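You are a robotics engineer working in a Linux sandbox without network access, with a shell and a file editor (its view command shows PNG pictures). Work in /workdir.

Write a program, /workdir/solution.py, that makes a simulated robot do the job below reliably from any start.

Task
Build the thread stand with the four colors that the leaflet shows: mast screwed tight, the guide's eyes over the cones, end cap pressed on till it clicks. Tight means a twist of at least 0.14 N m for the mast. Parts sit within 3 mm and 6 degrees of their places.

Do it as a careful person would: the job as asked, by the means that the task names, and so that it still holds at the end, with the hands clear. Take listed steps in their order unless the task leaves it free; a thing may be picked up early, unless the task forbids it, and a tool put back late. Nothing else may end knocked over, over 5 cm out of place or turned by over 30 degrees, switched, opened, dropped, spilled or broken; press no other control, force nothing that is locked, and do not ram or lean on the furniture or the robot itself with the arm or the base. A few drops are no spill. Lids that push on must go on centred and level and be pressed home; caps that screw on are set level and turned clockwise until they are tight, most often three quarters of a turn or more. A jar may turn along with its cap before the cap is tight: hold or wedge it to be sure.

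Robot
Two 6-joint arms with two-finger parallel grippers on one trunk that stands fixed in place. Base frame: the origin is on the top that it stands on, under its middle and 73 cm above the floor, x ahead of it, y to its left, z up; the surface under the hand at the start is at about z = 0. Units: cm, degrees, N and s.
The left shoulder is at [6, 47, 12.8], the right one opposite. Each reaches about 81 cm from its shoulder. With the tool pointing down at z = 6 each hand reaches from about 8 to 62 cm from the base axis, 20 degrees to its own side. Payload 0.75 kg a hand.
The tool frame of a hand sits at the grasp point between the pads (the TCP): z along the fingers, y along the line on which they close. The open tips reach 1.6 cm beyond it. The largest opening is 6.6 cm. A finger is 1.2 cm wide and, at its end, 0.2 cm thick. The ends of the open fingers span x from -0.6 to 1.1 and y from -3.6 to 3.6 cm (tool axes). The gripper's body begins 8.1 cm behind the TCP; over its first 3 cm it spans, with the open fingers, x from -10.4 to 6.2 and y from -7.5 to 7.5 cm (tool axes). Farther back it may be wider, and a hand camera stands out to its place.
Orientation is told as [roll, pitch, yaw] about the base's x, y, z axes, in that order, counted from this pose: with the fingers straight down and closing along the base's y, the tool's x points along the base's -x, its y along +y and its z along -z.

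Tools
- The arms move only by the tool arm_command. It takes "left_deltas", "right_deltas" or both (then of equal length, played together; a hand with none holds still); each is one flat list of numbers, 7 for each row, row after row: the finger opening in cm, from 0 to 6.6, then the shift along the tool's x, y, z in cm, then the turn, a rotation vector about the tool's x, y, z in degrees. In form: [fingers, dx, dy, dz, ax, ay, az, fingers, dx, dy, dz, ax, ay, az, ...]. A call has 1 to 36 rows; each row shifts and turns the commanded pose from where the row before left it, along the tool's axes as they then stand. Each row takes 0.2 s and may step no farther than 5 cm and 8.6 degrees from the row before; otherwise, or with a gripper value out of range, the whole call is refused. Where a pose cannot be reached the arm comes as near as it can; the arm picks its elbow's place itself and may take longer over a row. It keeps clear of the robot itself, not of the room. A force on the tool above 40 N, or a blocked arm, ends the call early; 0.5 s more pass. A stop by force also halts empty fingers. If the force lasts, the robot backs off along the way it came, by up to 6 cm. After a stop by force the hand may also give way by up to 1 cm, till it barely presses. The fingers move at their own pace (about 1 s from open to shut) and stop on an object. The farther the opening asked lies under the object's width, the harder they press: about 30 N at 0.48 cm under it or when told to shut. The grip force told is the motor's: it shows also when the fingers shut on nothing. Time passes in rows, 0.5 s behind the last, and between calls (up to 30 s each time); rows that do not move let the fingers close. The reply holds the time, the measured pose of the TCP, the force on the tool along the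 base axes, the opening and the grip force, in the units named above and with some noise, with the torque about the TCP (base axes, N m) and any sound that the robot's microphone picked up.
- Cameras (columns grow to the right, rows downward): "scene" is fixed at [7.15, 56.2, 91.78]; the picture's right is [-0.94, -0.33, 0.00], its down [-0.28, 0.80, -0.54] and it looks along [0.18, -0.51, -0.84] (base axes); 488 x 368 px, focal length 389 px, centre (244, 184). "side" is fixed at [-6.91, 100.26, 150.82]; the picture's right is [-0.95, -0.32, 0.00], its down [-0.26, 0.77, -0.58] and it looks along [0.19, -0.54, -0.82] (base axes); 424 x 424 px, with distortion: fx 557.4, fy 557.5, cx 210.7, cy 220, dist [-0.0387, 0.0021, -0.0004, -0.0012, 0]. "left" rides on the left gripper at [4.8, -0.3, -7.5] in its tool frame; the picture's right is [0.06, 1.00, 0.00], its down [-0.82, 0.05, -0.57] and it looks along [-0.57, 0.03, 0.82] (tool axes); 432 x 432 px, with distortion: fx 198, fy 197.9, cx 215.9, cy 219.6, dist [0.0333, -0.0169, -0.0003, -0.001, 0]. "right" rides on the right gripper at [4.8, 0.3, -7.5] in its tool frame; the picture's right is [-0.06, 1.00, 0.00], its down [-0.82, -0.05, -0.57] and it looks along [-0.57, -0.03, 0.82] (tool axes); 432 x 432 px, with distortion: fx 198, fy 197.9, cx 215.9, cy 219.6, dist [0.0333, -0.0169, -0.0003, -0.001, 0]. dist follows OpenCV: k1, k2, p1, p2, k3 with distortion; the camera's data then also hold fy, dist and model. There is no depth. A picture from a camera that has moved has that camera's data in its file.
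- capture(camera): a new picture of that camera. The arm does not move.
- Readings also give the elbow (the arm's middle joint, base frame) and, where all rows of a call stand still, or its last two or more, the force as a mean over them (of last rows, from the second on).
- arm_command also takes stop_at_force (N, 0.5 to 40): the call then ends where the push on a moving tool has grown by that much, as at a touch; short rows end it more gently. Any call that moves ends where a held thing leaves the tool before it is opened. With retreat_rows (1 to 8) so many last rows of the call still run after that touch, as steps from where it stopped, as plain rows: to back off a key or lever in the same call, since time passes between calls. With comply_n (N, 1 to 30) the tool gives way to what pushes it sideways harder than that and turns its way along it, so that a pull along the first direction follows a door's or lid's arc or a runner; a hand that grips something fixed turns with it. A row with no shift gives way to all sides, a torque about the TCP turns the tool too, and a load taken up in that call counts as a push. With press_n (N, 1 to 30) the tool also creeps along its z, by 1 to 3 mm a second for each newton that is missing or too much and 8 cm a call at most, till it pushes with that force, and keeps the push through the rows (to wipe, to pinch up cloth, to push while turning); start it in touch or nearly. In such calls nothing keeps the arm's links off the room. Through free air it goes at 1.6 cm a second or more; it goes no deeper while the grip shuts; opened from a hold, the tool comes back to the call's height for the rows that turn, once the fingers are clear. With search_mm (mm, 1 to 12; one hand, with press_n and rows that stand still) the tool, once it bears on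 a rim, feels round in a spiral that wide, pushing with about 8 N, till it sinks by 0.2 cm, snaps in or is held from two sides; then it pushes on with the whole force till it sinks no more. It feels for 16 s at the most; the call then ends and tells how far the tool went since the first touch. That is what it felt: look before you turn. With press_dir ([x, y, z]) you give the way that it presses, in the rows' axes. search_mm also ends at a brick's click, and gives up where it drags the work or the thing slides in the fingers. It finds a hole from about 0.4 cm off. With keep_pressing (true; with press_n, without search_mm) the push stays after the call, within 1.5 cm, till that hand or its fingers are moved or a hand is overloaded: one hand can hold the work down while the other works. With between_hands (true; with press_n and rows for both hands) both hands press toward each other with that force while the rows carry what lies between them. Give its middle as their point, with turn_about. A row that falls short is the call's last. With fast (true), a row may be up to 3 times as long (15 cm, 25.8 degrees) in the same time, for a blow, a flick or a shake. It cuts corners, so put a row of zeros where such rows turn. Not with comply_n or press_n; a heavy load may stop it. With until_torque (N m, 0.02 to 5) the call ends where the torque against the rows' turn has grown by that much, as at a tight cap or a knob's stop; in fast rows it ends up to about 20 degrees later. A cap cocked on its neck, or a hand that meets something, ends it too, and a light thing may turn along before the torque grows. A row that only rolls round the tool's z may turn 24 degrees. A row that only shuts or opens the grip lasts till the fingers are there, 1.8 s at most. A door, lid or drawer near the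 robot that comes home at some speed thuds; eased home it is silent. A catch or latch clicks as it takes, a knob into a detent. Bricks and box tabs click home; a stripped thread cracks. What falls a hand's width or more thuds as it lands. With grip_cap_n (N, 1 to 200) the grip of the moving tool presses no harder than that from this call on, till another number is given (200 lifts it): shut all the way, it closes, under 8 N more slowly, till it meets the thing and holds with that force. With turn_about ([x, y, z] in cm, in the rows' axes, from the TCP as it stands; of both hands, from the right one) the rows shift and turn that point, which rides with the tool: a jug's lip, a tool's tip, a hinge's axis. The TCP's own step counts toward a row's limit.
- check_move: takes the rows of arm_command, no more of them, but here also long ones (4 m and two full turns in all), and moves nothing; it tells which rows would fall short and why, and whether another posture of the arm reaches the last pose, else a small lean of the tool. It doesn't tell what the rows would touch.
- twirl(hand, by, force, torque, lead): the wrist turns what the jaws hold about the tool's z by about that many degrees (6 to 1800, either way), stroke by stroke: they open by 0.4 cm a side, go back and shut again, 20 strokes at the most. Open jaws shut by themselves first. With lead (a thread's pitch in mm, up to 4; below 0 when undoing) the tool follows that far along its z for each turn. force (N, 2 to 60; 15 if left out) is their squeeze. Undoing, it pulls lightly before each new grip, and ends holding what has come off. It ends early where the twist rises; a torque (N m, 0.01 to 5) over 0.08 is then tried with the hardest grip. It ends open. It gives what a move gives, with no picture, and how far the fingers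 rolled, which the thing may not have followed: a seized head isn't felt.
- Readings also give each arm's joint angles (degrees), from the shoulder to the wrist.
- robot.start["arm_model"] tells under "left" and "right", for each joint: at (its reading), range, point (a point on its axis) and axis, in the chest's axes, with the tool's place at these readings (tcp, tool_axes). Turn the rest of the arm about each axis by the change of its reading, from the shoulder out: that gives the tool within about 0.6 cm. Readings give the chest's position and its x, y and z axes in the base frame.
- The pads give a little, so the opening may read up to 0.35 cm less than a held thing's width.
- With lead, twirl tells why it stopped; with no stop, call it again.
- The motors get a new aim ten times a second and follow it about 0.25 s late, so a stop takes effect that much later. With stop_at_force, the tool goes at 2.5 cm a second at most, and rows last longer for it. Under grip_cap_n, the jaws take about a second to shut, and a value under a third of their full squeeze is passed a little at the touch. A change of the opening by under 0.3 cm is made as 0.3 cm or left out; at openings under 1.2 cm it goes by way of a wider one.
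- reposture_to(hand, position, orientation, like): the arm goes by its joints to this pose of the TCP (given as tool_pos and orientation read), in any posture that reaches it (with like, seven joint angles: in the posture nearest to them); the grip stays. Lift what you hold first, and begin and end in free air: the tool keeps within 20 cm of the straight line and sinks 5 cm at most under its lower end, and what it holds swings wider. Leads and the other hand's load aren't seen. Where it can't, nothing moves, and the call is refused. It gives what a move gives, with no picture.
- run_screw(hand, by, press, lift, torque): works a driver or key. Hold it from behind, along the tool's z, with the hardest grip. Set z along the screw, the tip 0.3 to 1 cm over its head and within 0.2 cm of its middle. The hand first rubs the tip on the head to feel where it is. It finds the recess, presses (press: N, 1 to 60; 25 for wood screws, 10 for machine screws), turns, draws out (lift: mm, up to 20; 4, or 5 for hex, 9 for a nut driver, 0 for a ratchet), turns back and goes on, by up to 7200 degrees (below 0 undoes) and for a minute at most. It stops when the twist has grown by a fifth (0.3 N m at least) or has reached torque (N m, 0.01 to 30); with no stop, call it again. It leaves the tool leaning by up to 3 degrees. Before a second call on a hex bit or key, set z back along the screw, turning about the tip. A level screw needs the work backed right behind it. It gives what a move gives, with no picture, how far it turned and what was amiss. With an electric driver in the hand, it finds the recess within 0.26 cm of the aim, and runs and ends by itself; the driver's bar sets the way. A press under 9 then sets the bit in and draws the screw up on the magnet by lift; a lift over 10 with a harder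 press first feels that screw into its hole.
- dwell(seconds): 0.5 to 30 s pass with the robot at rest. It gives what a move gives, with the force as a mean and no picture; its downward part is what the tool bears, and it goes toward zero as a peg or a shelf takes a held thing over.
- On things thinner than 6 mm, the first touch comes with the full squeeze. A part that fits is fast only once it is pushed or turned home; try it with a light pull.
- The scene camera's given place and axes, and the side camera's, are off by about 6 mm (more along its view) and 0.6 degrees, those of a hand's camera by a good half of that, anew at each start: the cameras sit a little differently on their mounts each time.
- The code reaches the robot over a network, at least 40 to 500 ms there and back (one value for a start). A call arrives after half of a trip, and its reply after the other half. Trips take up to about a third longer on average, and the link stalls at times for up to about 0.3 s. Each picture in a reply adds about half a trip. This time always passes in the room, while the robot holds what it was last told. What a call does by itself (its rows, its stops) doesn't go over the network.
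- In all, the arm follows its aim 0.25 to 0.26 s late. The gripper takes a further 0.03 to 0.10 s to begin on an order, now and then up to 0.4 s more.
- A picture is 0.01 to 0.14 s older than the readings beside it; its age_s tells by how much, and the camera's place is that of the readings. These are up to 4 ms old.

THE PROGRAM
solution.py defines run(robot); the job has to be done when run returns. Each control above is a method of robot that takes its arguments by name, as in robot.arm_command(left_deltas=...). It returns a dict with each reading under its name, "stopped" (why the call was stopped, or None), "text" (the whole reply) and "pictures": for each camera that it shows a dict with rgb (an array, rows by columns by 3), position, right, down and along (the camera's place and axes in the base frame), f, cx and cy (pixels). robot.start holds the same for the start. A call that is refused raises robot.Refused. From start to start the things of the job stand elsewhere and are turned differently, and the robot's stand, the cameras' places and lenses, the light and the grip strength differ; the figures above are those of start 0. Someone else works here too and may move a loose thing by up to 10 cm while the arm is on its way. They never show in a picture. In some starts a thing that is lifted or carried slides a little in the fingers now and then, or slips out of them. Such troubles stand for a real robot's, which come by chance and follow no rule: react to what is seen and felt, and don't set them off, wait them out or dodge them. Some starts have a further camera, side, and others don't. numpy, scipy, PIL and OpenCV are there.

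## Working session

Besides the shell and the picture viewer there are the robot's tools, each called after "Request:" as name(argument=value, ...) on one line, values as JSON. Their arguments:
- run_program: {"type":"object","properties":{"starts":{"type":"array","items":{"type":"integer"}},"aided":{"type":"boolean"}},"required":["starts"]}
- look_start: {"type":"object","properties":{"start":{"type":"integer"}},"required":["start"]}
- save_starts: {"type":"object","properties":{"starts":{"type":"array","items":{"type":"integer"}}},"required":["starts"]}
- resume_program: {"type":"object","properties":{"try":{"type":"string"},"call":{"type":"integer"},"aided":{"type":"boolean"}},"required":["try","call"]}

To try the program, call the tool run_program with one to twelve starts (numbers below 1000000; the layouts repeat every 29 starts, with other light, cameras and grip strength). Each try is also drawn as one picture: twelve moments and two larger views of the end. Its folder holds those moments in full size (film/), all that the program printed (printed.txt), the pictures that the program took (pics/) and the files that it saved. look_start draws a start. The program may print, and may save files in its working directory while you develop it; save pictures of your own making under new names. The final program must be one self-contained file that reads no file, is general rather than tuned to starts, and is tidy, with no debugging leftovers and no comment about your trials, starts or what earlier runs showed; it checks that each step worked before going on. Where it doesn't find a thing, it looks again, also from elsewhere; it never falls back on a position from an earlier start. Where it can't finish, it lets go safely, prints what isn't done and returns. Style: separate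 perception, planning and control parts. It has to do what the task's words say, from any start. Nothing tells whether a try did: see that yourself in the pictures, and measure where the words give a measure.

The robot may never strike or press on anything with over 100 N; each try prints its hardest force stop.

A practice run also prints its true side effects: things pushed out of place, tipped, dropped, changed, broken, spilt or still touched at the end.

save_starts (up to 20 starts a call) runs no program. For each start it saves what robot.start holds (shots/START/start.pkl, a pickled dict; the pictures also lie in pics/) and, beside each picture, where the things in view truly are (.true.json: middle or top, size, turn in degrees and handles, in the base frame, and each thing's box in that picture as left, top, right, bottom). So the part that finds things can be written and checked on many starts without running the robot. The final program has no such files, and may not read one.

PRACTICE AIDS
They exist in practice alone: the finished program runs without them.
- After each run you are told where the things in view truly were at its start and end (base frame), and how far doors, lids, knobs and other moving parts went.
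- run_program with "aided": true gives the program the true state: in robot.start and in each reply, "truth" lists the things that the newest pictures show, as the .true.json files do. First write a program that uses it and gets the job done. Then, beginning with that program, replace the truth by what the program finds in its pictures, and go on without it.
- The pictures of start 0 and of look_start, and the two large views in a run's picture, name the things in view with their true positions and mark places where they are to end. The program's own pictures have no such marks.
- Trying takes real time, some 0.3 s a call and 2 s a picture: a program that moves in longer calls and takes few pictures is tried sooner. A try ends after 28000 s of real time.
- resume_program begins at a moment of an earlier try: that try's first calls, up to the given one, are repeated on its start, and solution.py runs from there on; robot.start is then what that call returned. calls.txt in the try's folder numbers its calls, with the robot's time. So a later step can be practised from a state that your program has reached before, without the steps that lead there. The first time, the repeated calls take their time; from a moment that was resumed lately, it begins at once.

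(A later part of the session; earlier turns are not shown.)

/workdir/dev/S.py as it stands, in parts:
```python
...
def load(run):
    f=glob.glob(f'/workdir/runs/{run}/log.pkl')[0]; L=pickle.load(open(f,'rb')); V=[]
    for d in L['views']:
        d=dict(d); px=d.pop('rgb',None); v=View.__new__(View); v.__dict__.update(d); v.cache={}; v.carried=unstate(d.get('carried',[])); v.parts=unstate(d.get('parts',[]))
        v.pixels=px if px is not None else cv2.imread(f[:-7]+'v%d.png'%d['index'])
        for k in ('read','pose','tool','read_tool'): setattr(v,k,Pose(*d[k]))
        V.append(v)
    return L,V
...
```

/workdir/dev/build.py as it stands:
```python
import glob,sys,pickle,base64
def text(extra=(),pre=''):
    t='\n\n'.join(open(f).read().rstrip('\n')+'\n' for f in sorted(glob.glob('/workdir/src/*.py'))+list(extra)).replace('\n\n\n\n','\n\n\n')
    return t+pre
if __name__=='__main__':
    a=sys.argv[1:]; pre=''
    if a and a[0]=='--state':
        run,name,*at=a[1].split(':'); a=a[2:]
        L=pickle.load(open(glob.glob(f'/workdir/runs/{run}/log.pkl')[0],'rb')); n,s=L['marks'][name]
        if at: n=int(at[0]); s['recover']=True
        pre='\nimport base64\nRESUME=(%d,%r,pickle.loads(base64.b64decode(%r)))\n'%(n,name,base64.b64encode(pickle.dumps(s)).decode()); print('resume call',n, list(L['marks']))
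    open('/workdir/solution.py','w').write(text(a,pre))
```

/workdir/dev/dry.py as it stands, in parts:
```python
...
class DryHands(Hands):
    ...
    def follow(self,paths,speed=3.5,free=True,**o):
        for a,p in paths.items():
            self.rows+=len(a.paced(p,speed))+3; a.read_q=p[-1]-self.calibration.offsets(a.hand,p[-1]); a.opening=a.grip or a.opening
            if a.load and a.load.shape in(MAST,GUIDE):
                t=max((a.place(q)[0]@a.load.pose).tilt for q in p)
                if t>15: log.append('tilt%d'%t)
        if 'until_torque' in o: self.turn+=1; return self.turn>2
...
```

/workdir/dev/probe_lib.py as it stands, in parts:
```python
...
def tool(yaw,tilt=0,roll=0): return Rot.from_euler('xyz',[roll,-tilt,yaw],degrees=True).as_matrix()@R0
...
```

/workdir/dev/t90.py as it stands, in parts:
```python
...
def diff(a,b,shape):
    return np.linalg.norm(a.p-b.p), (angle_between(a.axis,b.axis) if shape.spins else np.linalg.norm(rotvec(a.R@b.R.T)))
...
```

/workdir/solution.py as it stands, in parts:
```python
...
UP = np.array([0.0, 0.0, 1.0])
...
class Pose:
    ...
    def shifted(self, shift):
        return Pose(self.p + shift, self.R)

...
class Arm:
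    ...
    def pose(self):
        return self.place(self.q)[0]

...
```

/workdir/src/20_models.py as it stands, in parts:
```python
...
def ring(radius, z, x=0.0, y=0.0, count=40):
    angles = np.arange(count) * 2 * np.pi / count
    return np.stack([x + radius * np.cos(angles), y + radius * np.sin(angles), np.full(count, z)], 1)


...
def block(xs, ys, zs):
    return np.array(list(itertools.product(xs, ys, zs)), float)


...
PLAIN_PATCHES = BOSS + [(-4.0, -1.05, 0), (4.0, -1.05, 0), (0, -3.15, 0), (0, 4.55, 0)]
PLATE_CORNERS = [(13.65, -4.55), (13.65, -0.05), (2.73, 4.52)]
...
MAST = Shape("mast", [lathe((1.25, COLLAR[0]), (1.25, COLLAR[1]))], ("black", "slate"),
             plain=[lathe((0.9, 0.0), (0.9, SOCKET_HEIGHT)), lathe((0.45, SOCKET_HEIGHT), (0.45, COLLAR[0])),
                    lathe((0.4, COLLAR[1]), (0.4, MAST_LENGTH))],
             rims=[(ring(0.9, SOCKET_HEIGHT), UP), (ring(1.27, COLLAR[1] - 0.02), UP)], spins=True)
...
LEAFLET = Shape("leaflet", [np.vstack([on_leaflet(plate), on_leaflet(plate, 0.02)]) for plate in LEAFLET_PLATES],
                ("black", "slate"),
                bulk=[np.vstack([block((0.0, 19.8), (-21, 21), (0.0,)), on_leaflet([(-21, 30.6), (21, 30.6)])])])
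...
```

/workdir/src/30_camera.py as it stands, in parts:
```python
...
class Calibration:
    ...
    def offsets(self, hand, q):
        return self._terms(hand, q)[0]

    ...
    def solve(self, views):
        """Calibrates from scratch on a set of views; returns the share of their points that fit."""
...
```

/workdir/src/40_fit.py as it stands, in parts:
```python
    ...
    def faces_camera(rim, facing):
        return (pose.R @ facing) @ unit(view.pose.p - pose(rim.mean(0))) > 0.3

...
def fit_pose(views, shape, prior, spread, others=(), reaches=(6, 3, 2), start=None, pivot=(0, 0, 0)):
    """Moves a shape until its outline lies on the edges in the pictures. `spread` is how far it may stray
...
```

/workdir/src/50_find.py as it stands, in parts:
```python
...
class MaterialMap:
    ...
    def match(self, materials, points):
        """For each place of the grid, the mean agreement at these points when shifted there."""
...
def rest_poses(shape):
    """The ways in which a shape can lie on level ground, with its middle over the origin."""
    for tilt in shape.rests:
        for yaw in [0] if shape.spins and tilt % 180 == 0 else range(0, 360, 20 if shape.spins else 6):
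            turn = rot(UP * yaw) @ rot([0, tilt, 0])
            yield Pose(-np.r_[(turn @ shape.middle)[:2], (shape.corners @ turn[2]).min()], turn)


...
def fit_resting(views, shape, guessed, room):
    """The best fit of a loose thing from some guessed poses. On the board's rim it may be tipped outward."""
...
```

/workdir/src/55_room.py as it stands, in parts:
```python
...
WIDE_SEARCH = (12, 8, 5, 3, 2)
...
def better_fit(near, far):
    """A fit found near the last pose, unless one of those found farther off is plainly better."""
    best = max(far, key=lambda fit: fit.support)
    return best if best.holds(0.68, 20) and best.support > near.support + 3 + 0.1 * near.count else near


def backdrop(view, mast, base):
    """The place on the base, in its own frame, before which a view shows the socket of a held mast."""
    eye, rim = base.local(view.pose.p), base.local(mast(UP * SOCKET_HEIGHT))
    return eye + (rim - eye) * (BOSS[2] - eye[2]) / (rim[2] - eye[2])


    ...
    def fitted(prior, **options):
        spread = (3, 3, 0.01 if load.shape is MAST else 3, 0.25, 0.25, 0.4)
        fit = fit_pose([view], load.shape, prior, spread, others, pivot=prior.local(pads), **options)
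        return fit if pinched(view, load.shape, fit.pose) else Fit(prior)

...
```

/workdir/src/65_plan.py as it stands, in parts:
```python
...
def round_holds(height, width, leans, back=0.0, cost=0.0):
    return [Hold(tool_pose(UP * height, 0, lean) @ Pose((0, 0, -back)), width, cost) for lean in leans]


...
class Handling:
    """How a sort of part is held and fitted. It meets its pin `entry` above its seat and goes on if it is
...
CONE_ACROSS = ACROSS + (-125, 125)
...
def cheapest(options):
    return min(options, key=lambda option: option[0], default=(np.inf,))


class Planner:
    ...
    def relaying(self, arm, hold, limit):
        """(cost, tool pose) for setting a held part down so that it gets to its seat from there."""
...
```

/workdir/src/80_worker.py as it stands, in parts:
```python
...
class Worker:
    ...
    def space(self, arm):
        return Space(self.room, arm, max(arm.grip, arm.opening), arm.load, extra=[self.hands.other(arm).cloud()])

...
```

```bash
cd /workdir && sed -n 345,900p solution.py
```

```text
    @property
    def middle(self):
        return self.pose(self.shape.middle)


# ======================================================================================
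# Perception: pictures and self-calibration
# ======================================================================================
BOARD_TOP = 0.9
BOARD_HALF = np.array([13.5, 45.0])
BOARD_COLOUR = np.array([76.0, 112.0, 93.0])
PAPER_WHITE = 205.0
BOARD_GRID = 5.08
BOARD_GRID_ORIGIN = np.array([2.16, 2.54])

# Balanced colour, how far its hue strays, and how much darker and lighter it gets (log scale).
MATERIALS = {
    "board": ((70, 104, 86), 0.07, 0.4, 0.2),
    "table": ((171, 163, 132), 0.04, 0.3, 0.2),
    "yellow": ((142, 109, 26), 0.25, 0.4, 0.3),
    "beige": ((134, 115, 82), 0.06, 0.3, 0.25),
    "red": ((111, 32, 26), 0.2, 0.4, 0.4),
    "blue": ((32, 44, 71), 0.12, 0.4, 0.3),
    "white": ((165, 163, 156), 0.05, 0.25, 0.4),
    "slate": ((60, 61, 63), 0.05, 0.25, 0.25),
    "black": ((28, 28, 27), 0.08, 0.8, 0.2),
}


def sample(image, uv):
    """Bilinear look-up of an image at an array of pixel positions."""
    flat = np.asarray(uv, np.float32).reshape(-1, 2)
    count = len(flat)
    flat = np.vstack([flat, np.zeros((256 - count % 256, 2), np.float32)]).reshape(-1, 256, 2)
    values = cv2.remap(image, flat, None, cv2.INTER_LINEAR, borderMode=cv2.BORDER_REPLICATE)
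    return values.reshape((-1,) + image.shape[2:])[:count].reshape(np.shape(uv)[:-1] + image.shape[2:])


def blur(image, sigma):
    return cv2.GaussianBlur(image, (0, 0), sigma)


def grow(mask, pixels):
    """A mask grown by so many pixels, or shrunk if the number is negative."""
    kernel = cv2.getStructuringElement(cv2.MORPH_ELLIPSE, (2 * abs(pixels) + 1,) * 2)
    return (cv2.dilate if pixels > 0 else cv2.erode)(mask.astype(np.uint8), kernel) > 0


def peak_offsets(score, offsets, curve=None):
    """For each row, where the score peaks (between samples) and how high."""
    curve = score if curve is None else curve
    k = np.clip(score.argmax(1), 1, score.shape[1] - 2)
    i = np.arange(len(k))
    a, b, c = curve[i, k - 1], curve[i, k], curve[i, k + 1]
    fine = np.clip(0.5 * (a - c) / np.minimum(a - 2 * b + c, -1e-9), -1, 1)
    return offsets[k] + fine * (offsets[1] - offsets[0]), score[i, k]


def material_odds(colour):
    """Likelihood of each material for balanced colours (an array that ends in r, g, b)."""
    logs = np.log(np.asarray(colour, np.float32) + 10)
    redness, blueness = logs[..., 0] - logs[..., 1], logs[..., 2] - logs[..., 1]
    light = logs.mean(-1)
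    odds = {}
    for name, (rgb, hue_spread, darker, lighter) in MATERIALS.items():
        r, g, b = (float(v) for v in np.log(np.array(rgb) + 10.0))
        off = light - (r + g + b) / 3
        cost = (((redness - (r - g)) ** 2 + (blueness - (b - g)) ** 2) / hue_spread ** 2
                + np.where(off < 0, off / darker, off / lighter) ** 2)
        odds[name] = (1 + cost / 5) ** -4 / (hue_spread * 10)
    total = sum(odds.values()) + 1e-4
    return {name: value / total for name, value in odds.items()}


class View:
    """One picture with its lens and its place. `pose` is the best estimate of the true place."""

    def __init__(self, picture, hand, q, tool, opening):
        self.pixels, self.gains = np.asarray(picture["rgb"], np.uint8), np.ones(3)
        u, _, vt = np.linalg.svd(np.array([picture["right"], picture["down"], picture["along"]], float).T)
        self.read = self.pose = Pose(picture["position"], u @ vt)
        self.focal = np.array([picture["f"], picture.get("fy", picture["f"])], float)
        self.centre = np.array([picture["cx"], picture["cy"]], float) - 0.5
        self.dist = np.array(picture.get("dist", np.zeros(5)), float)
        self.size = np.array(self.pixels.shape[1::-1])
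        self.hand, self.q, self.opening = hand, q, opening
        self.read_tool = self.tool = tool
        self.carried, self.cache = [], {}

    @property
    def rgb(self):
        return self.pixels.astype(np.float32)

    @property
    def colour(self):
        """The picture without its exposure and colour cast."""
        return self.pixels * self.gains.astype(np.float32)

    def _distort(self, xy):
        k1, k2, p1, p2, k3 = self.dist
        x, y = xy[..., 0], xy[..., 1]
        r2 = np.minimum(x * x + y * y, 2.8)
        k = 1 + r2 * (k1 + r2 * (k2 + r2 * k3))
        return np.stack([x * k + 2 * p1 * x * y + p2 * (r2 + 2 * x * x),
                         y * k + p1 * (r2 + 2 * y * y) + 2 * p2 * x * y], -1)

    def project(self, points):
        """Pixel positions of points; those behind the camera land far outside the picture."""
        local = self.pose.local(points)
        depth = local[..., 2:]
        uv = self._distort(local[..., :2] / np.maximum(depth, 0.5)) * self.focal + self.centre
        return np.where(depth > 0.5, np.clip(uv, -2000, 2000), -2000.0)

    def lens_rays(self, uv):
        seen = (np.asarray(uv, float) - self.centre) / self.focal
        xy = seen
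        for _ in range(4):
            xy = xy + seen - self._distort(xy)
        return np.concatenate([xy, np.ones_like(xy[..., :1])], -1)

    def rays(self, uv):
        return self.lens_rays(uv) @ self.pose.R.T

    def on_level(self, uv, z):
        rays = self.rays(uv)
        return self.pose.p + rays * ((z - self.pose.p[2]) / np.minimum(rays[..., 2:], -1e-3))

    def inside(self, uv, margin=1.0):
        return ((uv >= margin) & (uv <= self.size - 1 - margin)).all(-1)

    def green(self):
        if "green" not in self.cache:
            r, g, b = np.moveaxis(blur(self.rgb, 0.8) + 2, -1, 0)
            self.cache["green"] = grow(grow((g > 1.15 * r) & (g > 1.05 * b) & (g > 18), -1), 1)
        return self.cache["green"]

    def balance(self, gains):
        """Takes out exposure and colour cast by the board's green, or else with the gains given."""
        bare = grow(self.green(), -2)
        if bare.sum() > 1500:
            pixels = self.rgb[bare]
            lit = pixels[pixels[:, 1] >= np.percentile(pixels[:, 1], 40)]
            gains = BOARD_COLOUR / np.median(lit, axis=0)
        self.gains = gains
        return gains

    def tone(self):
        """The picture on a scale in which equal steps are about equally telling."""
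        if "tone" not in self.cache:
            level = self.colour.mean(2, keepdims=True)
            self.cache["tone"] = (0.5 * self.colour + 1.5 * (self.colour - level)) / 60.0
        return self.cache["tone"]

    def light(self):
        """For each pixel, how likely it shows a lit face and not a hole."""
        if "light" not in self.cache:
            self.cache["light"] = np.clip((self.colour[..., 0] - 60) / 70, 0, 1)
        return self.cache["light"]

    def share(self, *materials):
        """For each pixel, how likely it shows one of these materials."""
        if "materials" not in self.cache:
            odds = material_odds(blur(self.colour, 0.7))
            self.cache["materials"] = {name: (255 * value).astype(np.uint8) for name, value in odds.items()}
        if self.cache.get("asked") != materials:
            self.cache["asked"] = materials
            self.cache["share"] = sum(self.cache["materials"][name] / np.float32(255) for name in materials)
        return self.cache["share"]


def board_rim_points(view):
    """Pixels where the green board meets the bare table, with their outward normals."""
    green = view.green()
    if green.sum() < 200:
        return np.zeros((0, 2)), np.zeros((0, 2))
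    r, g, b = np.moveaxis(blur(view.colour, 0.8) + 2, -1, 0)
    tan = (r > 0.9 * g) & (r < 1.2 * g) & (b < 0.89 * g) & (b > 0.6 * g)
    table = (tan | (view.rgb.max(2) > 248)) & (g > 1.1 * np.median(g[green]))
    soft = blur(green.astype(np.float32), 2.0)
    v, u = (index[::3] for index in np.nonzero(green & ~grow(green, -1)))
    uv = np.stack([u, v], 1).astype(float)
    normal = -unit(np.stack([cv2.Sobel(soft, cv2.CV_32F, 1, 0)[v, u], cv2.Sobel(soft, cv2.CV_32F, 0, 1)[v, u]], 1))

    def across(image, offsets):
        return sample(image.astype(np.float32), uv[:, None] + normal[:, None] * np.array(offsets)[:, None])

    keep = ((across(table, [4, 6, 8, 11]).mean(1) > 0.7) & (across(green, [-2, -4]).mean(1) > 0.7)
            & (across(green, range(5, 30, 2)).max(1) < 0.3) & view.inside(uv, 5))
    offsets = np.arange(-3, 3.01, 0.5)
    profile = across(blur(view.rgb[..., 0], 0.7), offsets)
    shift, _ = peak_offsets(profile[:, 2:] - profile[:, :-2], offsets[1:-1])
    return (uv + normal * shift[:, None])[keep], normal[keep]


def board_grid_points(view, board, reach):
    """Pixels on the board's printed grid near where it is expected: (pixels, axis, coordinate)."""
    pieces = []
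    for axis in (0, 1):
        lines = BOARD_GRID_ORIGIN[axis] + BOARD_GRID * np.arange(-10, 10)
        along = np.arange(1.75 - BOARD_HALF[1 - axis], BOARD_HALF[1 - axis] - 1.2, 2.5)
        for line in lines[np.abs(lines) < BOARD_HALF[axis] - 0.8]:
            pieces += [(line, s, 0, 0) if axis == 0 else (s, line, 0, 1) for s in along]
    pieces = np.array(pieces)
    middle = board(pieces[:, :3])
    near = view.inside(view.project(middle), 8) & (np.linalg.norm(middle - view.pose.p, axis=1) < 44)
    pieces, middle = pieces[near], middle[near]
    axis = pieces[:, 3].astype(int)
    if len(pieces) == 0:
        return np.zeros((0, 2)), axis, np.zeros(0)
    line = view.project(middle[:, None] + board.R.T[1 - axis][:, None] * np.linspace(-1.2, 1.2, 17)[:, None])
    normal = unit(line[:, -1] - line[:, 0]) @ np.array([[0.0, 1.0], [-1.0, 0.0]])
    offsets = np.arange(-reach - 3, reach + 3.01, 0.5)
    uv = line[:, None] + normal[:, None, None] * offsets[:, None, None]
    light = ndimage.gaussian_filter1d(sample(np.log(view.rgb.sum(2) + 12), uv).mean(2), 1.0, axis=1)
    bare = (sample(grow(view.green(), -1).astype(np.float32), uv) * view.inside(uv)).min(2)
    mid = light[:, 5:-5]
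    ridge = mid - (light[:, 2:-8] + light[:, 8:-2]) / 2
    score = np.minimum(1.5 * ridge, 2 * np.minimum(mid - light[:, :-10], mid - light[:, 10:]))
    score *= ndimage.minimum_filter1d(bare, 11, axis=1)[:, 5:-5] > 0.5
    shift, strength = peak_offsets(score, offsets[5:-5], ridge)
    keep = (strength > 0.012) & (np.abs(shift) < reach)
    return ((line[:, 8] + normal * shift[:, None])[keep], axis[keep], pieces[np.arange(len(axis)), axis][keep])


class Calibration:
    """Estimates each arm's joint offsets, sag and camera mount, and the board's place, from the
    board's rim and grid in the hand cameras' pictures."""
    ARM_MEAN = np.r_[np.zeros(12), 0.05, -0.35, -0.4, np.zeros(3)]
    ARM_SPREAD = np.r_[1.0, 0.8, 0.8, 2.5, 2.0, 3.5, [0.35] * 3, 0.35, 0.35, 0.5, 0.06, 0.15, 0.25, [0.08] * 3]
    PICTURE_SPREAD = np.r_[[0.05] * 3, [0.03] * 3]
    SIZE = len(ARM_MEAN)

    def __init__(self, chains):
        self.chains = chains
        self.slot = {hand: slice(i * self.SIZE, (i + 1) * self.SIZE) for i, hand in enumerate(chains)}
        self.x = np.r_[self.ARM_MEAN, self.ARM_MEAN, np.zeros(3)]
        self.mean = self.x.copy()
        self.info = np.diag(np.r_[self.ARM_SPREAD, self.ARM_SPREAD, 10.0, 10.0, 10.0] ** -2.0)

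    @property
    def board(self):
        return flat_pose(self.x[-3], self.x[-2], BOARD_TOP, self.x[-1])

    def _terms(self, hand, q):
        """The joints' true angles less their readings at this posture, and what they depend on."""
        tool, axes, points = self.chains[hand].forward(q)
        masses = [((points[1] + points[2]) / 2, 0.08), ((points[2] + points[4]) / 2, 0.07), (tool([-1, 0, -11]), 0.08)]
        load = np.zeros((6, 3))
        for k, j in enumerate((1, 2, 4)):
            load[j, k] = sum(m * cross(at - points[j], -UP) @ axes[j] for at, m in masses[k:])
        x = self.x[self.slot[hand]]
        return x[:6] + load @ x[12:15], tool, axes, points, load

    def offsets(self, hand, q):
        return self._terms(hand, q)[0]

    def shift(self, hand):
        return self.x[self.slot[hand]][15:18]

    def _predict(self, view):
        """Sets the view's place from the model; returns how its place on the board varies with x."""
        offsets, tool, axes, points, load = self._terms(view.hand, view.q)
        error = Chain.screws(axes, points, offsets)[0].shifted(self.shift(view.hand))
        x = self.x[self.slot[view.hand]]
        view.pose = error @ view.read.turned(tool.R @ x[6:9]).shifted(tool.R @ x[9:12])
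        view.tool = error @ view.read_tool
        joints = Chain.jacobian(axes, points, view.read.p)
        basis = np.zeros((6, len(self.x)))
        basis[:, self.slot[view.hand]] = np.hstack([joints, np.kron(np.eye(2), tool.R), joints @ load, np.eye(6)[:, 3:]])
        basis[3, -3] = basis[4, -2] = -1.0
        basis[:, -1:] = -Chain.jacobian(UP[None], self.board.p[None], view.pose.p)
        return basis

    def _lines(self, view, uv, axis, value):
        """Misfit in pixels of points that should lie on lines of the board, and its derivatives."""
        board = self.board
        rays = view.rays(uv)
        arm = rays * ((BOARD_TOP - view.pose.p[2]) / np.minimum(rays[:, 2:], -1e-3))
        normal = board.R.T[axis]
        slope = normal - UP * (np.sum(normal * rays, 1) / np.minimum(rays[:, 2], -1e-3))[:, None]
        pixel = np.linalg.norm((slope @ view.pose.R)[:, :2], axis=1) * (arm @ view.pose.axis) / view.focal[0]
        misfit = np.sum((view.pose.p + arm - board.p) * normal, 1) - value
        return misfit / pixel, np.hstack([np.radians(cross(arm, slope)), slope]) / pixel[:, None]

    def _evidence(self, view, scale, grid_reach):
        """Normal equations for the view's place from the rim and the grid. Things on the board make
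        false rims inside it only, so while the fit is rough, what lies outside counts for more."""
        if "rim" not in view.cache:
            view.cache["rim"] = board_rim_points(view)
        uv, normal = view.cache["rim"]
        at = self.board.local(view.on_level(uv, BOARD_TOP))
        out = self.board.local(view.on_level(uv + normal, BOARD_TOP)) - at
        axis = (np.abs(out[:, 1]) > np.abs(out[:, 0])).astype(int)
        i = np.arange(len(uv))
        value = np.sign(out[i, axis]) * (BOARD_HALF[axis] - 0.04)
        keep = (np.abs(at[i, axis] - value) < 7) & (np.linalg.norm(self.board(at) - view.pose.p, axis=1) < 60)
        sets = [(uv[keep], axis[keep], value[keep], 0.9, 3.0 if scale > 2 else 1.0)]
        if grid_reach:
            view.cache["grid"] = board_grid_points(view, self.board, grid_reach)
        if "grid" in view.cache:
            sets.append(view.cache["grid"] + (0.3, 1.0))
        H, g, misfits = np.zeros((6, 6)), np.zeros(6), []
        for uv, axis, value, noise, outside in sets:
            misfit, slope = self._lines(view, uv, axis, value)
            reach = scale * np.where(misfit * value > 0, outside, 1.0)
            weight = 1 / (1 + (misfit / reach) ** 2) ** 2 / max(noise, scale) ** 2
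            H += slope.T @ (slope * weight[:, None])
            g += slope.T @ (misfit * weight)
            misfits.append(np.abs(misfit))
        view.misfit = np.concatenate(misfits)
        return H, g

    def _step(self, views, scale, grid_reach=0):
        """One Gauss-Newton step; returns the information that the views and the prior hold."""
        info, pull = self.info.copy(), self.info @ (self.x - self.mean)
        for view in views:
            basis = self._predict(view)
            H, g = self._evidence(view, scale, grid_reach)
            soften = np.linalg.inv(np.eye(6) + H * self.PICTURE_SPREAD ** 2)
            info += basis.T @ soften @ H @ basis
            pull += basis.T @ soften @ g
        self.x = self.x - np.linalg.solve(info, pull)
        return info

    def _polish(self, view):
        self._predict(view)
        H, g = self._evidence(view, 0.6, 0)
        step = -np.linalg.solve(H + np.diag(self.PICTURE_SPREAD ** -2.0), g)
        nudge = view.pose.turned(step[:3]).shifted(step[3:]) @ view.pose.inverse()
        view.pose, view.tool = nudge @ view.pose, nudge @ view.tool

    def seed_board(self, views):
        """Places the board roughly, from the green that the views show."""
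        points = []
        for view in views:
            self._predict(view)
            v, u = np.nonzero(grow(view.green(), -3)[::4, ::4])
            found = view.on_level(np.stack([u, v], 1) * 4.0, BOARD_TOP)
            points.append(found[np.linalg.norm(found - view.pose.p, axis=1) < 55, :2])
        cells = np.unique(np.round(np.vstack(points)), axis=0)
        if len(cells) < 300:
            raise Trouble("the work board is not in sight")
        along = np.linalg.svd(cells - cells.mean(0), full_matrices=False)[2][0]
        frame = flat_pose(0, 0, 0, heading(along * np.sign(along[1])) - 90)
        low, high = np.percentile(cells @ frame.R[:2, :2], [1, 99], axis=0)
        self.x[-3:] = self.mean[-3:] = np.r_[frame.R[:2, :2] @ (low + high) / 2, frame.yaw]

    def solve(self, views):
        """Calibrates from scratch on a set of views; returns the share of their points that fit."""
        self.__init__(self.chains)
        self.seed_board(views)
        for view in views:
            view.cache.pop("grid", None)
        for scale, reach in ((40, 0), (20, 0), (10, 0), (5, 0), (3, 0), (1.5, 0), (2, 4), (1, 0), (0.7, 2), (0.6, 0)):
            info = self._step(views, scale, reach)
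        self.info, self.mean = info, self.x.copy()
        for view in views:
            self._polish(view)
        return min(np.mean(np.concatenate([view.misfit for view in views if view.hand == hand]) < 1.2)
                   for hand in self.chains)

    def add(self, view):
        """Places one more view and learns from it. A board that has slid is found again."""
        self._predict(view)
        self._evidence(view, 1.0, 0)
        if len(view.misfit) > 25 and np.percentile(view.misfit, 30) > 1.5:
            spread = np.linalg.inv(self.info)
            spread[-3:, -3:] += np.eye(3) * 4.0
            self.info = np.linalg.inv(spread)
            for scale in (12, 6, 3):
                self._step([view], scale)
        for scale, reach in ((1.5, 3), (0.8, 0), (0.6, 0)):
            info = self._step([view], scale, reach)
        self.info, self.mean = info, self.x.copy()
        self._polish(view)


# ======================================================================================
# Perception: fitting shapes to pictures
# ======================================================================================
QUARTER_TURN = np.array([[0.0, -1.0], [1.0, 0.0]])


def before_lens(local, nearest=0.7):
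    """The part of a convex piece, in a camera's frame, that lies ahead of it."""
    ahead = local[:, 2] > nearest
    a, b = local[ahead][::len(local) // 200 + 1, None], local[~ahead][::len(local) // 200 + 1]
    cuts = a + (b - a) * (nearest - a[..., 2:]) / (b[:, 2:] - a[..., 2:])
    return np.vstack([local[ahead], cuts.reshape(-1, 3)])


def hulls_of(view, pieces):
    """Outlines of convex pieces in the undistorted picture: (corners, their points in space)."""
    found = []
    for points in pieces:
        local = before_lens(view.pose.local(points))
        if len(local) >= 3:
            xy = local[:, :2] / local[:, 2:] * view.focal[0]
            order = cv2.convexHull(xy.astype(np.float32), returnPoints=False)[:, 0]
            if len(order) >= 3:
                found.append((xy[order], view.pose(local[order])))
    return found


def covered(xy, corners, margin):
    """Which points lie in a convex outline grown by a margin (pixels)."""
    hit = ((xy > corners.min(0) - margin - 1) & (xy < corners.max(0) + margin + 1)).all(1)
    if hit.any():
        out = unit(np.roll(corners, -1, 0) - corners) @ QUARTER_TURN
        hit[hit] = (xy[hit] @ out.T - np.sum(corners * out, 1)).max(1) < margin
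    return hit


def finger_hulls(view):
    if "fingers" not in view.cache:
        view.cache["fingers"] = hulls_of(view, [view.tool(p) for p in finger_shape(round(view.opening, 1)).pieces])
    return view.cache["fingers"]


def blockers(view, others, target=None):
    """Outlines of the fingers, their load and those other parts that may stand in front of a point."""
    limit = np.inf if target is None else np.linalg.norm(target - view.pose.p)
    pieces = [part.pose(piece) for part in [*others, *view.carried] for piece in part.shape.solids
              if part.shape not in (BASE, PEG_BLOCK, LEAFLET)]
    return finger_hulls(view) + hulls_of(view, [p for p in pieces if np.linalg.norm(p.mean(0) - view.pose.p) < limit])


def look_alike_hulls(view, shape, others):
    """Outlines of the parts against which a shape doesn't stand out."""
    return hulls_of(view, [part.pose(piece) for part in others for piece in part.shape.pieces
                           if part.shape is not LEAFLET and set(shape.materials) & set(part.shape.materials)])


def hidden(view, points, hulls, margin=3.0):
    """Which points lie outside the picture or behind one of these outlines."""
    local = view.pose.local(points)
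    xy = local[:, :2] / np.maximum(local[:, 2:], 0.5) * view.focal[0]
    out = ~view.inside(view.project(points), 4)
    for corners, _ in hulls:
        out |= covered(xy, corners, margin)
    return out


def contour(view, pieces, in_front, masks=(), spacing=2.5, margin=3.0):
    """Points along the joint outline of convex pieces, with their outward normals in the picture.
    What lies behind the outlines `in_front`, or within those of the `masks`, is left out."""
    hulls = hulls_of(view, pieces)
    points, normals = [np.zeros((0, 3))], [np.zeros((0, 2))]
    for hull in hulls:
        corners, space = (np.vstack([loop, loop[:1]]) for loop in hull)
        beyond = (np.abs(corners) > view.size / 2) * np.sign(corners)
        in_sight = ~(beyond[1:] * beyond[:-1] > 0).any(1)
        length = np.r_[0, np.cumsum(np.minimum(np.linalg.norm(np.diff(corners, axis=0), axis=1), 400) * in_sight + 1e-6)]
        count = int(np.clip(length[-1] / spacing, 16, 300))
        at = np.interp((np.arange(count) + 0.5) * length[-1] / count, length, np.arange(len(length)))
        edge = np.minimum(at.astype(int), len(corners) - 2)
        along = space[edge + 1] - space[edge]
        found = space[edge] + along * (at - edge)[:, None]
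        normal = unit(view.project(found + 0.01 * unit(along)) - view.project(found)) @ QUARTER_TURN
        keep = ~hidden(view, found, in_front, margin) & (length[-1] > 20)
        local = view.pose.local(found)
        xy = local[:, :2] / local[:, 2:] * view.focal[0]
        for other, _ in hulls:
            keep &= ~covered(xy + normal, other, 0.0)
        for other, _ in masks:
            keep &= ~covered(xy, other, 1.0)
        points.append(found[keep])
        normals.append(normal[keep])
    return np.vstack(points), np.vstack(normals)


def find_edges(view, uv, normal, inside, reach, faint=False):
    """Along each normal, the colour step that leaves the region `inside`, or any step where there is no
    such region or its edge is faint: (offset, quality)."""
    offsets = np.arange(-reach - 3, reach + 3.01, 0.5)
    tangent = normal @ QUARTER_TURN
    lines = uv[:, None, None] + normal[:, None, None] * offsets[:, None, None] + tangent[:, None, None] * np.array([[-1.0], [0.0], [1.0]])
    colour = ndimage.gaussian_filter1d(sample(view.tone(), lines).mean(2), 1.2, axis=1)
    step = np.linalg.norm(colour[:, 7:-3] - colour[:, 3:-7], axis=2)
    score = np.sqrt(step) * 0.5
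    if inside is not None:
        member = sample(inside, lines).mean(2)
        leaving = member[:, :-10] + member[:, 1:-9] - member[:, 10:] - member[:, 9:-1]
        score *= np.maximum(leaving, 0.5 * np.reshape(faint, (-1, 1)))
    score *= (step >= np.roll(step, 1, 1)) & (step >= np.roll(step, -1, 1))
    score *= 1 / (1 + (offsets[5:-5] / (1.5 * reach)) ** 2)
    shift, strength = peak_offsets(score, offsets[5:-5], step)
    return shift, np.clip(strength / 0.25, 0, 1) ** 2 * view.inside(uv + normal * shift[:, None], 3)


def outlines(view, shape, pose, in_front, alike):
    """The edges that a shape should show: (points, normals, the region that they bound or None, which
    points may be too faint to see). Faint are shiny pieces and what stands before the outlines `alike`."""
    def faces_camera(rim, facing):
        return (pose.R @ facing) @ unit(view.pose.p - pose(rim.mean(0))) > 0.3

    masks = hulls_of(view, [pose(piece) for piece in shape.plain])
    points, normals = contour(view, [pose(piece) for piece in shape.pieces], in_front, masks)
    found = [(points, normals, view.share(*shape.materials), hidden(view, points, alike, 1.0)),
             contour(view, [pose(piece) for piece in shape.shiny], in_front, spacing=1.5) + (None, True)]
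    for rim, facing in shape.holes:
        if faces_camera(rim, facing):
            points, normals = contour(view, [pose(rim)], in_front)
            found.append((points, -normals, view.light(), False))
    for rim, facing in shape.rims:
        if faces_camera(rim, facing) and np.linalg.norm(view.pose.p - pose(rim.mean(0))) > 11:  # closer, it shows double
            over = [pose(piece) for piece in shape.pieces + shape.plain if (piece @ facing).min() > rim[0] @ facing - 0.01]
            found.append(contour(view, [pose(rim)], in_front + hulls_of(view, over), (), 1.0, 1.0) + (None, False))
    return [edges for edges in found if len(edges[0]) >= 6]


class Fit:
    """A fitted pose with the share of the outline that bears it out, how many points that is, a grade
    that also counts how closely they do, and its support: what speaks for it less what speaks against it."""

    def __init__(self, pose, misfits=()):
        misfits = np.r_[misfits, np.inf]
        self.pose, self.share, self.count = pose, np.mean(misfits < 1.0), int(np.sum(misfits < 1.0))
        self.grade = np.mean(1 / (1 + (misfits / 0.7) ** 2))
        self.support = (self.grade - 0.35) * len(misfits)

    def holds(self, share=0.55, count=25):
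        return self.share >= share and self.count >= count


def best_fit(fits):
    return max(fits, key=lambda fit: fit.grade)


def fit_pose(views, shape, prior, spread, others=(), reaches=(6, 3, 2), start=None, pivot=(0, 0, 0)):
    """Moves a shape until its outline lies on the edges in the pictures. `spread` is how far it may stray
    from the prior pose: turn (degrees) about its point `pivot`, and shift (cm), along the base's axes."""
    pose, weights = start or prior, np.array(spread, float) ** -2.0
    target = None if shape is BASE else pose(shape.pieces[0].mean(0))
    obstructions = [(blockers(view, others, target), look_alike_hulls(view, shape, others)) for view in views]
    for reach in reaches:
        slopes, misfits, qualities, faint = [], [], [], []
        for view, (in_front, alike) in zip(views, obstructions):
            for points, normal, inside, excused in outlines(view, shape, pose, in_front, alike):
                uv = view.project(points)
                offset, quality = find_edges(view, uv, normal, inside, reach, excused)
                push = np.stack([np.sum((view.project(points + 0.01 * e) - uv) * normal, 1) for e in np.eye(3)], 1) / 0.01
                slopes.append(np.hstack([np.radians(cross(points - pose(pivot), push)), push]))
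                misfits.append(offset)
                qualities.append(quality)
                faint.append(np.broadcast_to(excused, len(points)))
        if not slopes:
            return Fit(pose)
        slope, misfit, quality = np.vstack(slopes), np.concatenate(misfits), np.concatenate(qualities)
        strayed, step = np.r_[rotvec(pose.R @ prior.R.T), pose(pivot) - prior(pivot)], np.zeros(6)
        for scale in reach * np.array([1.0, 0.6, 0.4, 0.3, 0.25]):
            weight = quality / (1 + ((misfit - slope @ step) / scale) ** 2) ** 2 / max(scale, 1.0) ** 2
            step = np.linalg.solve(slope.T @ (slope * weight[:, None]) + np.diag(weights),
                                   slope.T @ (misfit * weight) - weights * strayed)
        pose = pose.turned(step[:3], pose(pivot)).shifted(step[3:])
```

```bash
cd /workdir && awk 'length>120 {print FILENAME":"FNR": "$0}' src/*.py
```

```text
src/20_models.py:35:     def __init__(self, name, pieces, materials=(), holes=(), plain=(), rims=(), shiny=(), bulk=(), rests=(0,), spins=False):
src/20_models.py:76:     return Shape("fingers", [(piece + [0, opening / 2, 0]) * [1, side, 1] for piece in (blade, carriage) for side in (-1, 1)])
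src/20_models.py:93: PLATE = np.vstack([lathe((1.35, 0.5), (1.35, PLATE_TOP), x=side * x, y=y) for x, y in PLATE_CORNERS for side in (-1, 1)])
src/20_models.py:123:                np.vstack([block((-11.95, 11.95), (-5.4, -4.4), (0.1, 1.3)), block((-11.95, 11.95), (-5.3, -4.5), (0.0, 1.4))])],
src/30_camera.py:264:         basis[:, self.slot[view.hand]] = np.hstack([joints, np.kron(np.eye(2), tool.R), joints @ load, np.eye(6)[:, 3:]])
src/40_fit.py:76:         length = np.r_[0, np.cumsum(np.minimum(np.linalg.norm(np.diff(corners, axis=0), axis=1), 400) * in_sight + 1e-6)]
src/40_fit.py:100:     lines = uv[:, None, None] + normal[:, None, None] * offsets[:, None, None] + tangent[:, None, None] * np.array([[-1.0], [0.0], [1.0]])
src/40_fit.py:129:         if faces_camera(rim, facing) and np.linalg.norm(view.pose.p - pose(rim.mean(0))) > 11:  # closer, it shows double
src/40_fit.py:130:             over = [pose(piece) for piece in shape.pieces + shape.plain if (piece @ facing).min() > rim[0] @ facing - 0.01]
src/40_fit.py:165:                 push = np.stack([np.sum((view.project(points + 0.01 * e) - uv) * normal, 1) for e in np.eye(3)], 1) / 0.01
src/50_find.py:79:             agreement = chart.match(shape.materials, points + UP * z) - 0.6 * chart.match(shape.materials, around + UP * z)
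src/55_room.py:83:         fit = better_fit(fit, [fitted(slip, reaches=WIDE_SEARCH) for slip in likely_slips(view, load.shape, prior, pads)])
src/55_room.py:131:             fit = better_fit(fit, [fit_pose(views, part.shape, prior, (tilt, tilt, 2 * yaw, 1.5, 1.5, height), others, WIDE_SEARCH)])
src/55_room.py:134:             fit = better_fit(fit, [fit_pose(views, part.shape, start, (tilt, tilt, 2 * yaw, 1.5, 1.5, 0.5), others, WIDE_SEARCH)
src/55_room.py:144:             if part.seat or part.doubted or part.shape in (LEAFLET, MAST) or np.linalg.norm(part.middle - view.pose.p) > 32:
src/65_plan.py:37:         holds.append(Hold(pose.shifted(pose.axis * [0, -0.6, 0]), width, cost + flatness ** 2 + (1 + flatness) * (yaw == 90)))
src/65_plan.py:56:     HOLDER: Handling(round_holds(2.4, 3.8, (0, 10, 20, 30, 40), 0.2) + round_holds(2.0, 3.9, (-60, 60)), 6.2, 0.18, 43, 22,
src/65_plan.py:62:     **{cone: Handling(round_holds(7.2, 4.4, (0, 10, 20, 30, 40, 48)) + round_holds(6.5, 4.4, (-52, -44, 44, 52), cost=1.0),
src/65_plan.py:63:                       5.75, 0.5, 58, 8, across=round_holds(6.2, 4.5, CONE_ACROSS, 0.2) + round_holds(3.2, 5.1, CONE_ACROSS, 0.2))
src/65_plan.py:244:         best = cheapest((cost + self.fitting(arm, hold)[0], part, arm, hold, tool) for cost, tool, part, arm, hold in takes)
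src/65_plan.py:249:                 best = cheapest([best, (cost + self.relaying(arm, hold, best[0] - cost - 0.5)[0], part, arm, hold, tool)])
src/65_plan.py:334:         shifts = sorted((PLAIN_PATCHES - backdrop(view, view.tool @ space.load.pose, part.pose)) @ part.pose.R.T, key=cost)
src/65_plan.py:338:         shifts = sorted(np.vstack([np.zeros(3)] + [ring(reach, 0.0, count=int(3 * reach)) for reach in reaches]), key=cost)
src/80_worker.py:123:         fit = fit_resting(views, part.shape, [part.pose] + [pose.shifted(floor) for pose in rest_poses(part.shape)], self.room)
src/85_job.py:83:             self.hands.follow({arm: np.array([arm.solve(tool) for tool in tools[:17]])}, 3.0, free=False, until_torque=0.1)
```

```bash
cd /workdir && cp solution.py /tmp/before.py && python3 - <<'EOF'
def sub(f,a,b):
    f='src/'+f; s=open(f).read(); assert s.count(a)==1,(f,a,s.count(a)); open(f,'w').write(s.replace(a,b))
def brk(f,a,b,n): sub(f,a+' '+b,a+'\n'+' '*n+b)
brk('20_models.py','rims=(), shiny=(), bulk=(),','rests=(0,), spins=False):',17)
brk('20_models.py','* [1, side, 1]','for piece in (blade, carriage)',29)
brk('20_models.py','x=side * x, y=y)','for x, y in PLATE_CORNERS',19)
brk('20_models.py','(-5.4, -4.4), (0.1, 1.3)),','block((-11.95, 11.95), (-5.3',26)
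brk('30_camera.py','np.kron(np.eye(2), tool.R),','joints @ load',52)
sub('40_fit.py','''        length = np.r_[0, np.cumsum(np.minimum(np.linalg.norm(np.diff(corners, axis=0), axis=1), 400) * in_sight + 1e-6)]
''','''        sides = np.minimum(np.linalg.norm(np.diff(corners, axis=0), axis=1), 400)
        length = np.r_[0, np.cumsum(sides * in_sight + 1e-6)]
''')
sub('40_fit.py','''    lines = uv[:, None, None] + normal[:, None, None] * offsets[:, None, None] + tangent[:, None, None] * np.array([[-1.0], [0.0], [1.0]])
''','''    lines = (uv[:, None, None] + normal[:, None, None] * offsets[:, None, None]
             + tangent[:, None, None] * np.array([[-1.0], [0.0], [1.0]]))
''')
sub('40_fit.py','''        if faces_camera(rim, facing) and np.linalg.norm(view.pose.p - pose(rim.mean(0))) > 11:  # closer, it shows double
''','''        # From closer by, a rim shows double.
        if faces_camera(rim, facing) and np.linalg.norm(view.pose.p - pose(rim.mean(0))) > 11:
''')
brk('40_fit.py','for piece in shape.pieces + shape.plain','if (piece @ facing)',20)
brk('40_fit.py','- uv) * normal, 1)','for e in np.eye(3)]',33)
sub('50_find.py','''            agreement = chart.match(shape.materials, points + UP * z) - 0.6 * chart.match(shape.materials, around + UP * z)
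''','''            agreement = (chart.match(shape.materials, points + UP * z)
                         - 0.6 * chart.match(shape.materials, around + UP * z))
''')
brk('55_room.py','[fitted(slip, reaches=WIDE_SEARCH)','for slip in',31)
sub('55_room.py','''            fit = better_fit(fit, [fit_pose(views, part.shape, prior, (tilt, tilt, 2 * yaw, 1.5, 1.5, height), others, WIDE_SEARCH)])
''','''            spread = (tilt, tilt, 2 * yaw, 1.5, 1.5, height)
            fit = better_fit(fit, [fit_pose(views, part.shape, prior, spread, others, WIDE_SEARCH)])
''')
sub('55_room.py','''            fit = better_fit(fit, [fit_pose(views, part.shape, start, (tilt, tilt, 2 * yaw, 1.5, 1.5, 0.5), others, WIDE_SEARCH)
''','''            spread = (tilt, tilt, 2 * yaw, 1.5, 1.5, 0.5)
            fit = better_fit(fit, [fit_pose(views, part.shape, start, spread, others, WIDE_SEARCH)
''')
sub('55_room.py','''            if part.seat or part.doubted or part.shape in (LEAFLET, MAST) or np.linalg.norm(part.middle - view.pose.p) > 32:
''','''            far = np.linalg.norm(part.middle - view.pose.p) > 32
            if part.seat or part.doubted or part.shape in (LEAFLET, MAST) or far:
''')
brk('65_plan.py','[0, -0.6, 0]), width,','cost + flatness ** 2',26)
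brk('65_plan.py','round_holds(2.0, 3.9, (-60, 60)),','6.2, 0.18, 43, 22,',21)
sub('65_plan.py','''    **{cone: Handling(round_holds(7.2, 4.4, (0, 10, 20, 30, 40, 48)) + round_holds(6.5, 4.4, (-52, -44, 44, 52), cost=1.0),
                      5.75, 0.5, 58, 8, across=round_holds(6.2, 4.5, CONE_ACROSS, 0.2) + round_holds(3.2, 5.1, CONE_ACROSS, 0.2))
''','''    **{cone: Handling(round_holds(7.2, 4.4, (0, 10, 20, 30, 40, 48))
                      + round_holds(6.5, 4.4, (-52, -44, 44, 52), cost=1.0), 5.75, 0.5, 58, 8,
                      across=round_holds(6.2, 4.5, CONE_ACROSS, 0.2) + round_holds(3.2, 5.1, CONE_ACROSS, 0.2))
''')
brk('65_plan.py','[0], part, arm, hold, tool)','for cost, tool, part, arm, hold in takes)',24)
sub('65_plan.py','''                best = cheapest([best, (cost + self.relaying(arm, hold, best[0] - cost - 0.5)[0], part, arm, hold, tool)])
''','''                relay = self.relaying(arm, hold, best[0] - cost - 0.5)[0]
                best = cheapest([best, (cost + relay, part, arm, hold, tool)])
''')
sub('65_plan.py','''        shifts = sorted((PLAIN_PATCHES - backdrop(view, view.tool @ space.load.pose, part.pose)) @ part.pose.R.T, key=cost)
''','''        behind = backdrop(view, view.tool @ space.load.pose, part.pose)
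        shifts = sorted((PLAIN_PATCHES - behind) @ part.pose.R.T, key=cost)
''')
sub('65_plan.py','''        shifts = sorted(np.vstack([np.zeros(3)] + [ring(reach, 0.0, count=int(3 * reach)) for reach in reaches]), key=cost)
''','''        rings = [ring(reach, 0.0, count=int(3 * reach)) for reach in reaches]
        shifts = sorted(np.vstack([np.zeros(3)] + rings), key=cost)
''')
sub('80_worker.py','''        fit = fit_resting(views, part.shape, [part.pose] + [pose.shifted(floor) for pose in rest_poses(part.shape)], self.room)
''','''        guessed = [part.pose] + [pose.shifted(floor) for pose in rest_poses(part.shape)]
        fit = fit_resting(views, part.shape, guessed, self.room)
''')
sub('85_job.py','''            self.hands.follow({arm: np.array([arm.solve(tool) for tool in tools[:17]])}, 3.0, free=False, until_torque=0.1)
''','''            path = np.array([arm.solve(tool) for tool in tools[:17]])
            self.hands.follow({arm: path}, 3.0, free=False, until_torque=0.1)
''')
EOF
python3 dev/build.py; awk 'length>120' solution.py; python3 - <<'EOF'
import ast,difflib
a,b=[ast.unparse(ast.parse(open(f).read())).split('\n') for f in ('/tmp/before.py','/workdir/solution.py')]
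for l in difflib.unified_diff(a,b,n=0,lineterm=''):
    if not l.startswith('@@'): print(l[:170])
EOF
cd dev && OMP_NUM_THREADS=1 timeout 550 python3 dry.py 0 3 12 28 2>&1 | tail -50 | cut -c1-160
```

```text
--- 
+++ 
-        length = np.r_[0, np.cumsum(np.minimum(np.linalg.norm(np.diff(corners, axis=0), axis=1), 400) * in_sight + 1e-06)]
+        sides = np.minimum(np.linalg.norm(np.diff(corners, axis=0), axis=1), 400)
+        length = np.r_[0, np.cumsum(sides * in_sight + 1e-06)]
-            fit = better_fit(fit, [fit_pose(views, part.shape, prior, (tilt, tilt, 2 * yaw, 1.5, 1.5, height), others, WIDE_SEARCH)])
+            spread = (tilt, tilt, 2 * yaw, 1.5, 1.5, height)
+            fit = better_fit(fit, [fit_pose(views, part.shape, prior, spread, others, WIDE_SEARCH)])
-            fit = better_fit(fit, [fit_pose(views, part.shape, start, (tilt, tilt, 2 * yaw, 1.5, 1.5, 0.5), others, WIDE_SEARCH) for start in leanings(part.shape, part.p
+            spread = (tilt, tilt, 2 * yaw, 1.5, 1.5, 0.5)
+            fit = better_fit(fit, [fit_pose(views, part.shape, start, spread, others, WIDE_SEARCH) for start in leanings(part.shape, part.pose)])
-            if part.seat or part.doubted or part.shape in (LEAFLET, MAST) or (np.linalg.norm(part.middle - view.pose.p) > 32):
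+            far = np.linalg.norm(part.middle - view.pose.p) > 32
+            if part.seat or part.doubted or part.shape in (LEAFLET, MAST) or far:
-                best = cheapest([best, (cost + self.relaying(arm, hold, best[0] - cost - 0.5)[0], part, arm, hold, tool)])
+                relay = self.relaying(arm, hold, best[0] - cost - 0.5)[0]
+                best = cheapest([best, (cost + relay, part, arm, hold, tool)])
-        shifts = sorted((PLAIN_PATCHES - backdrop(view, view.tool @ space.load.pose, part.pose)) @ part.pose.R.T, key=cost)
+        behind = backdrop(view, view.tool @ space.load.pose, part.pose)
+        shifts = sorted((PLAIN_PATCHES - behind) @ part.pose.R.T, key=cost)
-        shifts = sorted(np.vstack([np.zeros(3)] + [ring(reach, 0.0, count=int(3 * reach)) for reach in reaches]), key=cost)
+        rings = [ring(reach, 0.0, count=int(3 * reach)) for reach in reaches]
+        shifts = sorted(np.vstack([np.zeros(3)] + rings), key=cost)
-        fit = fit_resting(views, part.shape, [part.pose] + [pose.shifted(floor) for pose in rest_poses(part.shape)], self.room)
+        guessed = [part.pose] + [pose.shifted(floor) for pose in rest_poses(part.shape)]
+        fit = fit_resting(views, part.shape, guessed, self.room)
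-            self.hands.follow({arm: np.array([arm.solve(tool) for tool in tools[:17]])}, 3.0, free=False, until_torque=0.1)
+            path = np.array([arm.solve(tool) for tool in tools[:17]])
+            self.hands.follow({arm: path}, 3.0, free=False, until_torque=0.1)
0 19s/394s |L10|L0|L0|L10|cR0|cR0|cR10|cR0>(13,-10)L10|M L0 !4 t159 screw L0/320|G L10|C  i3L0 domel10/e61 barl0
3 17s/416s |L0|L0|L0|L20|cR20|cR0|cR52>(13,-31)R0|cR0|M L22 t50 screw R0/320|G R0>(37,-20)R29h (c7 e36) tilt17|C  i3L29 domer10/e45 barr0
12 13s/355s |L0|L0|L0|L20|cR29|cR10|cR0|cR0|M L14 t70 screw L11/150|G L10h>(43,26)L29 (c7 e42)|C  i3L20 domel20/e43 barr0
28 16s/396s |L0|L0|L0|L20|cR0>(13,5)L0|cR10|cR0|cR0|M L14 t70 screw L21/170|G L10h>(31,25)L29 (c7 e43) tilt19|C  i3L20 domel20/e43 barr0
```

```bash
cd /workdir && python3 dev/build.py && grep -c -E "REC|note\.txt|RESUME" solution.py; md5sum solution.py; cp solution.py final_candidate.py; tail -22 solution.py
```

```text
0
e11f46334a6ffeb4b125a26364ef7bc4  solution.py
        for arm in sorted(self.arms, key=lambda arm: abs(arm.pose.p[1])):
            self.park(arm)


def run(robot):
    assembler, troubles = Assembler(robot), (Trouble, robot.Refused)
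    steps = None
    try:
        colours = assembler.read_leaflet()
        print("The leaflet shows:", ", ".join(colours))
        steps = assembly_steps(colours)
        while steps:
            assembler.persist(steps[0], troubles)
            steps.pop(0)
        print("The thread stand is built.")
    except troubles as trouble:
        left = "the whole stand" if steps is None else ", ".join(step.shape.name for step in steps)
        print(f"Stopped: {trouble}. Not done: {left}.")
    try:
        assembler.clear_hands(steps[0] if steps else None)
    except troubles as trouble:
        print(f"The hands are not parked: {trouble}.")
```

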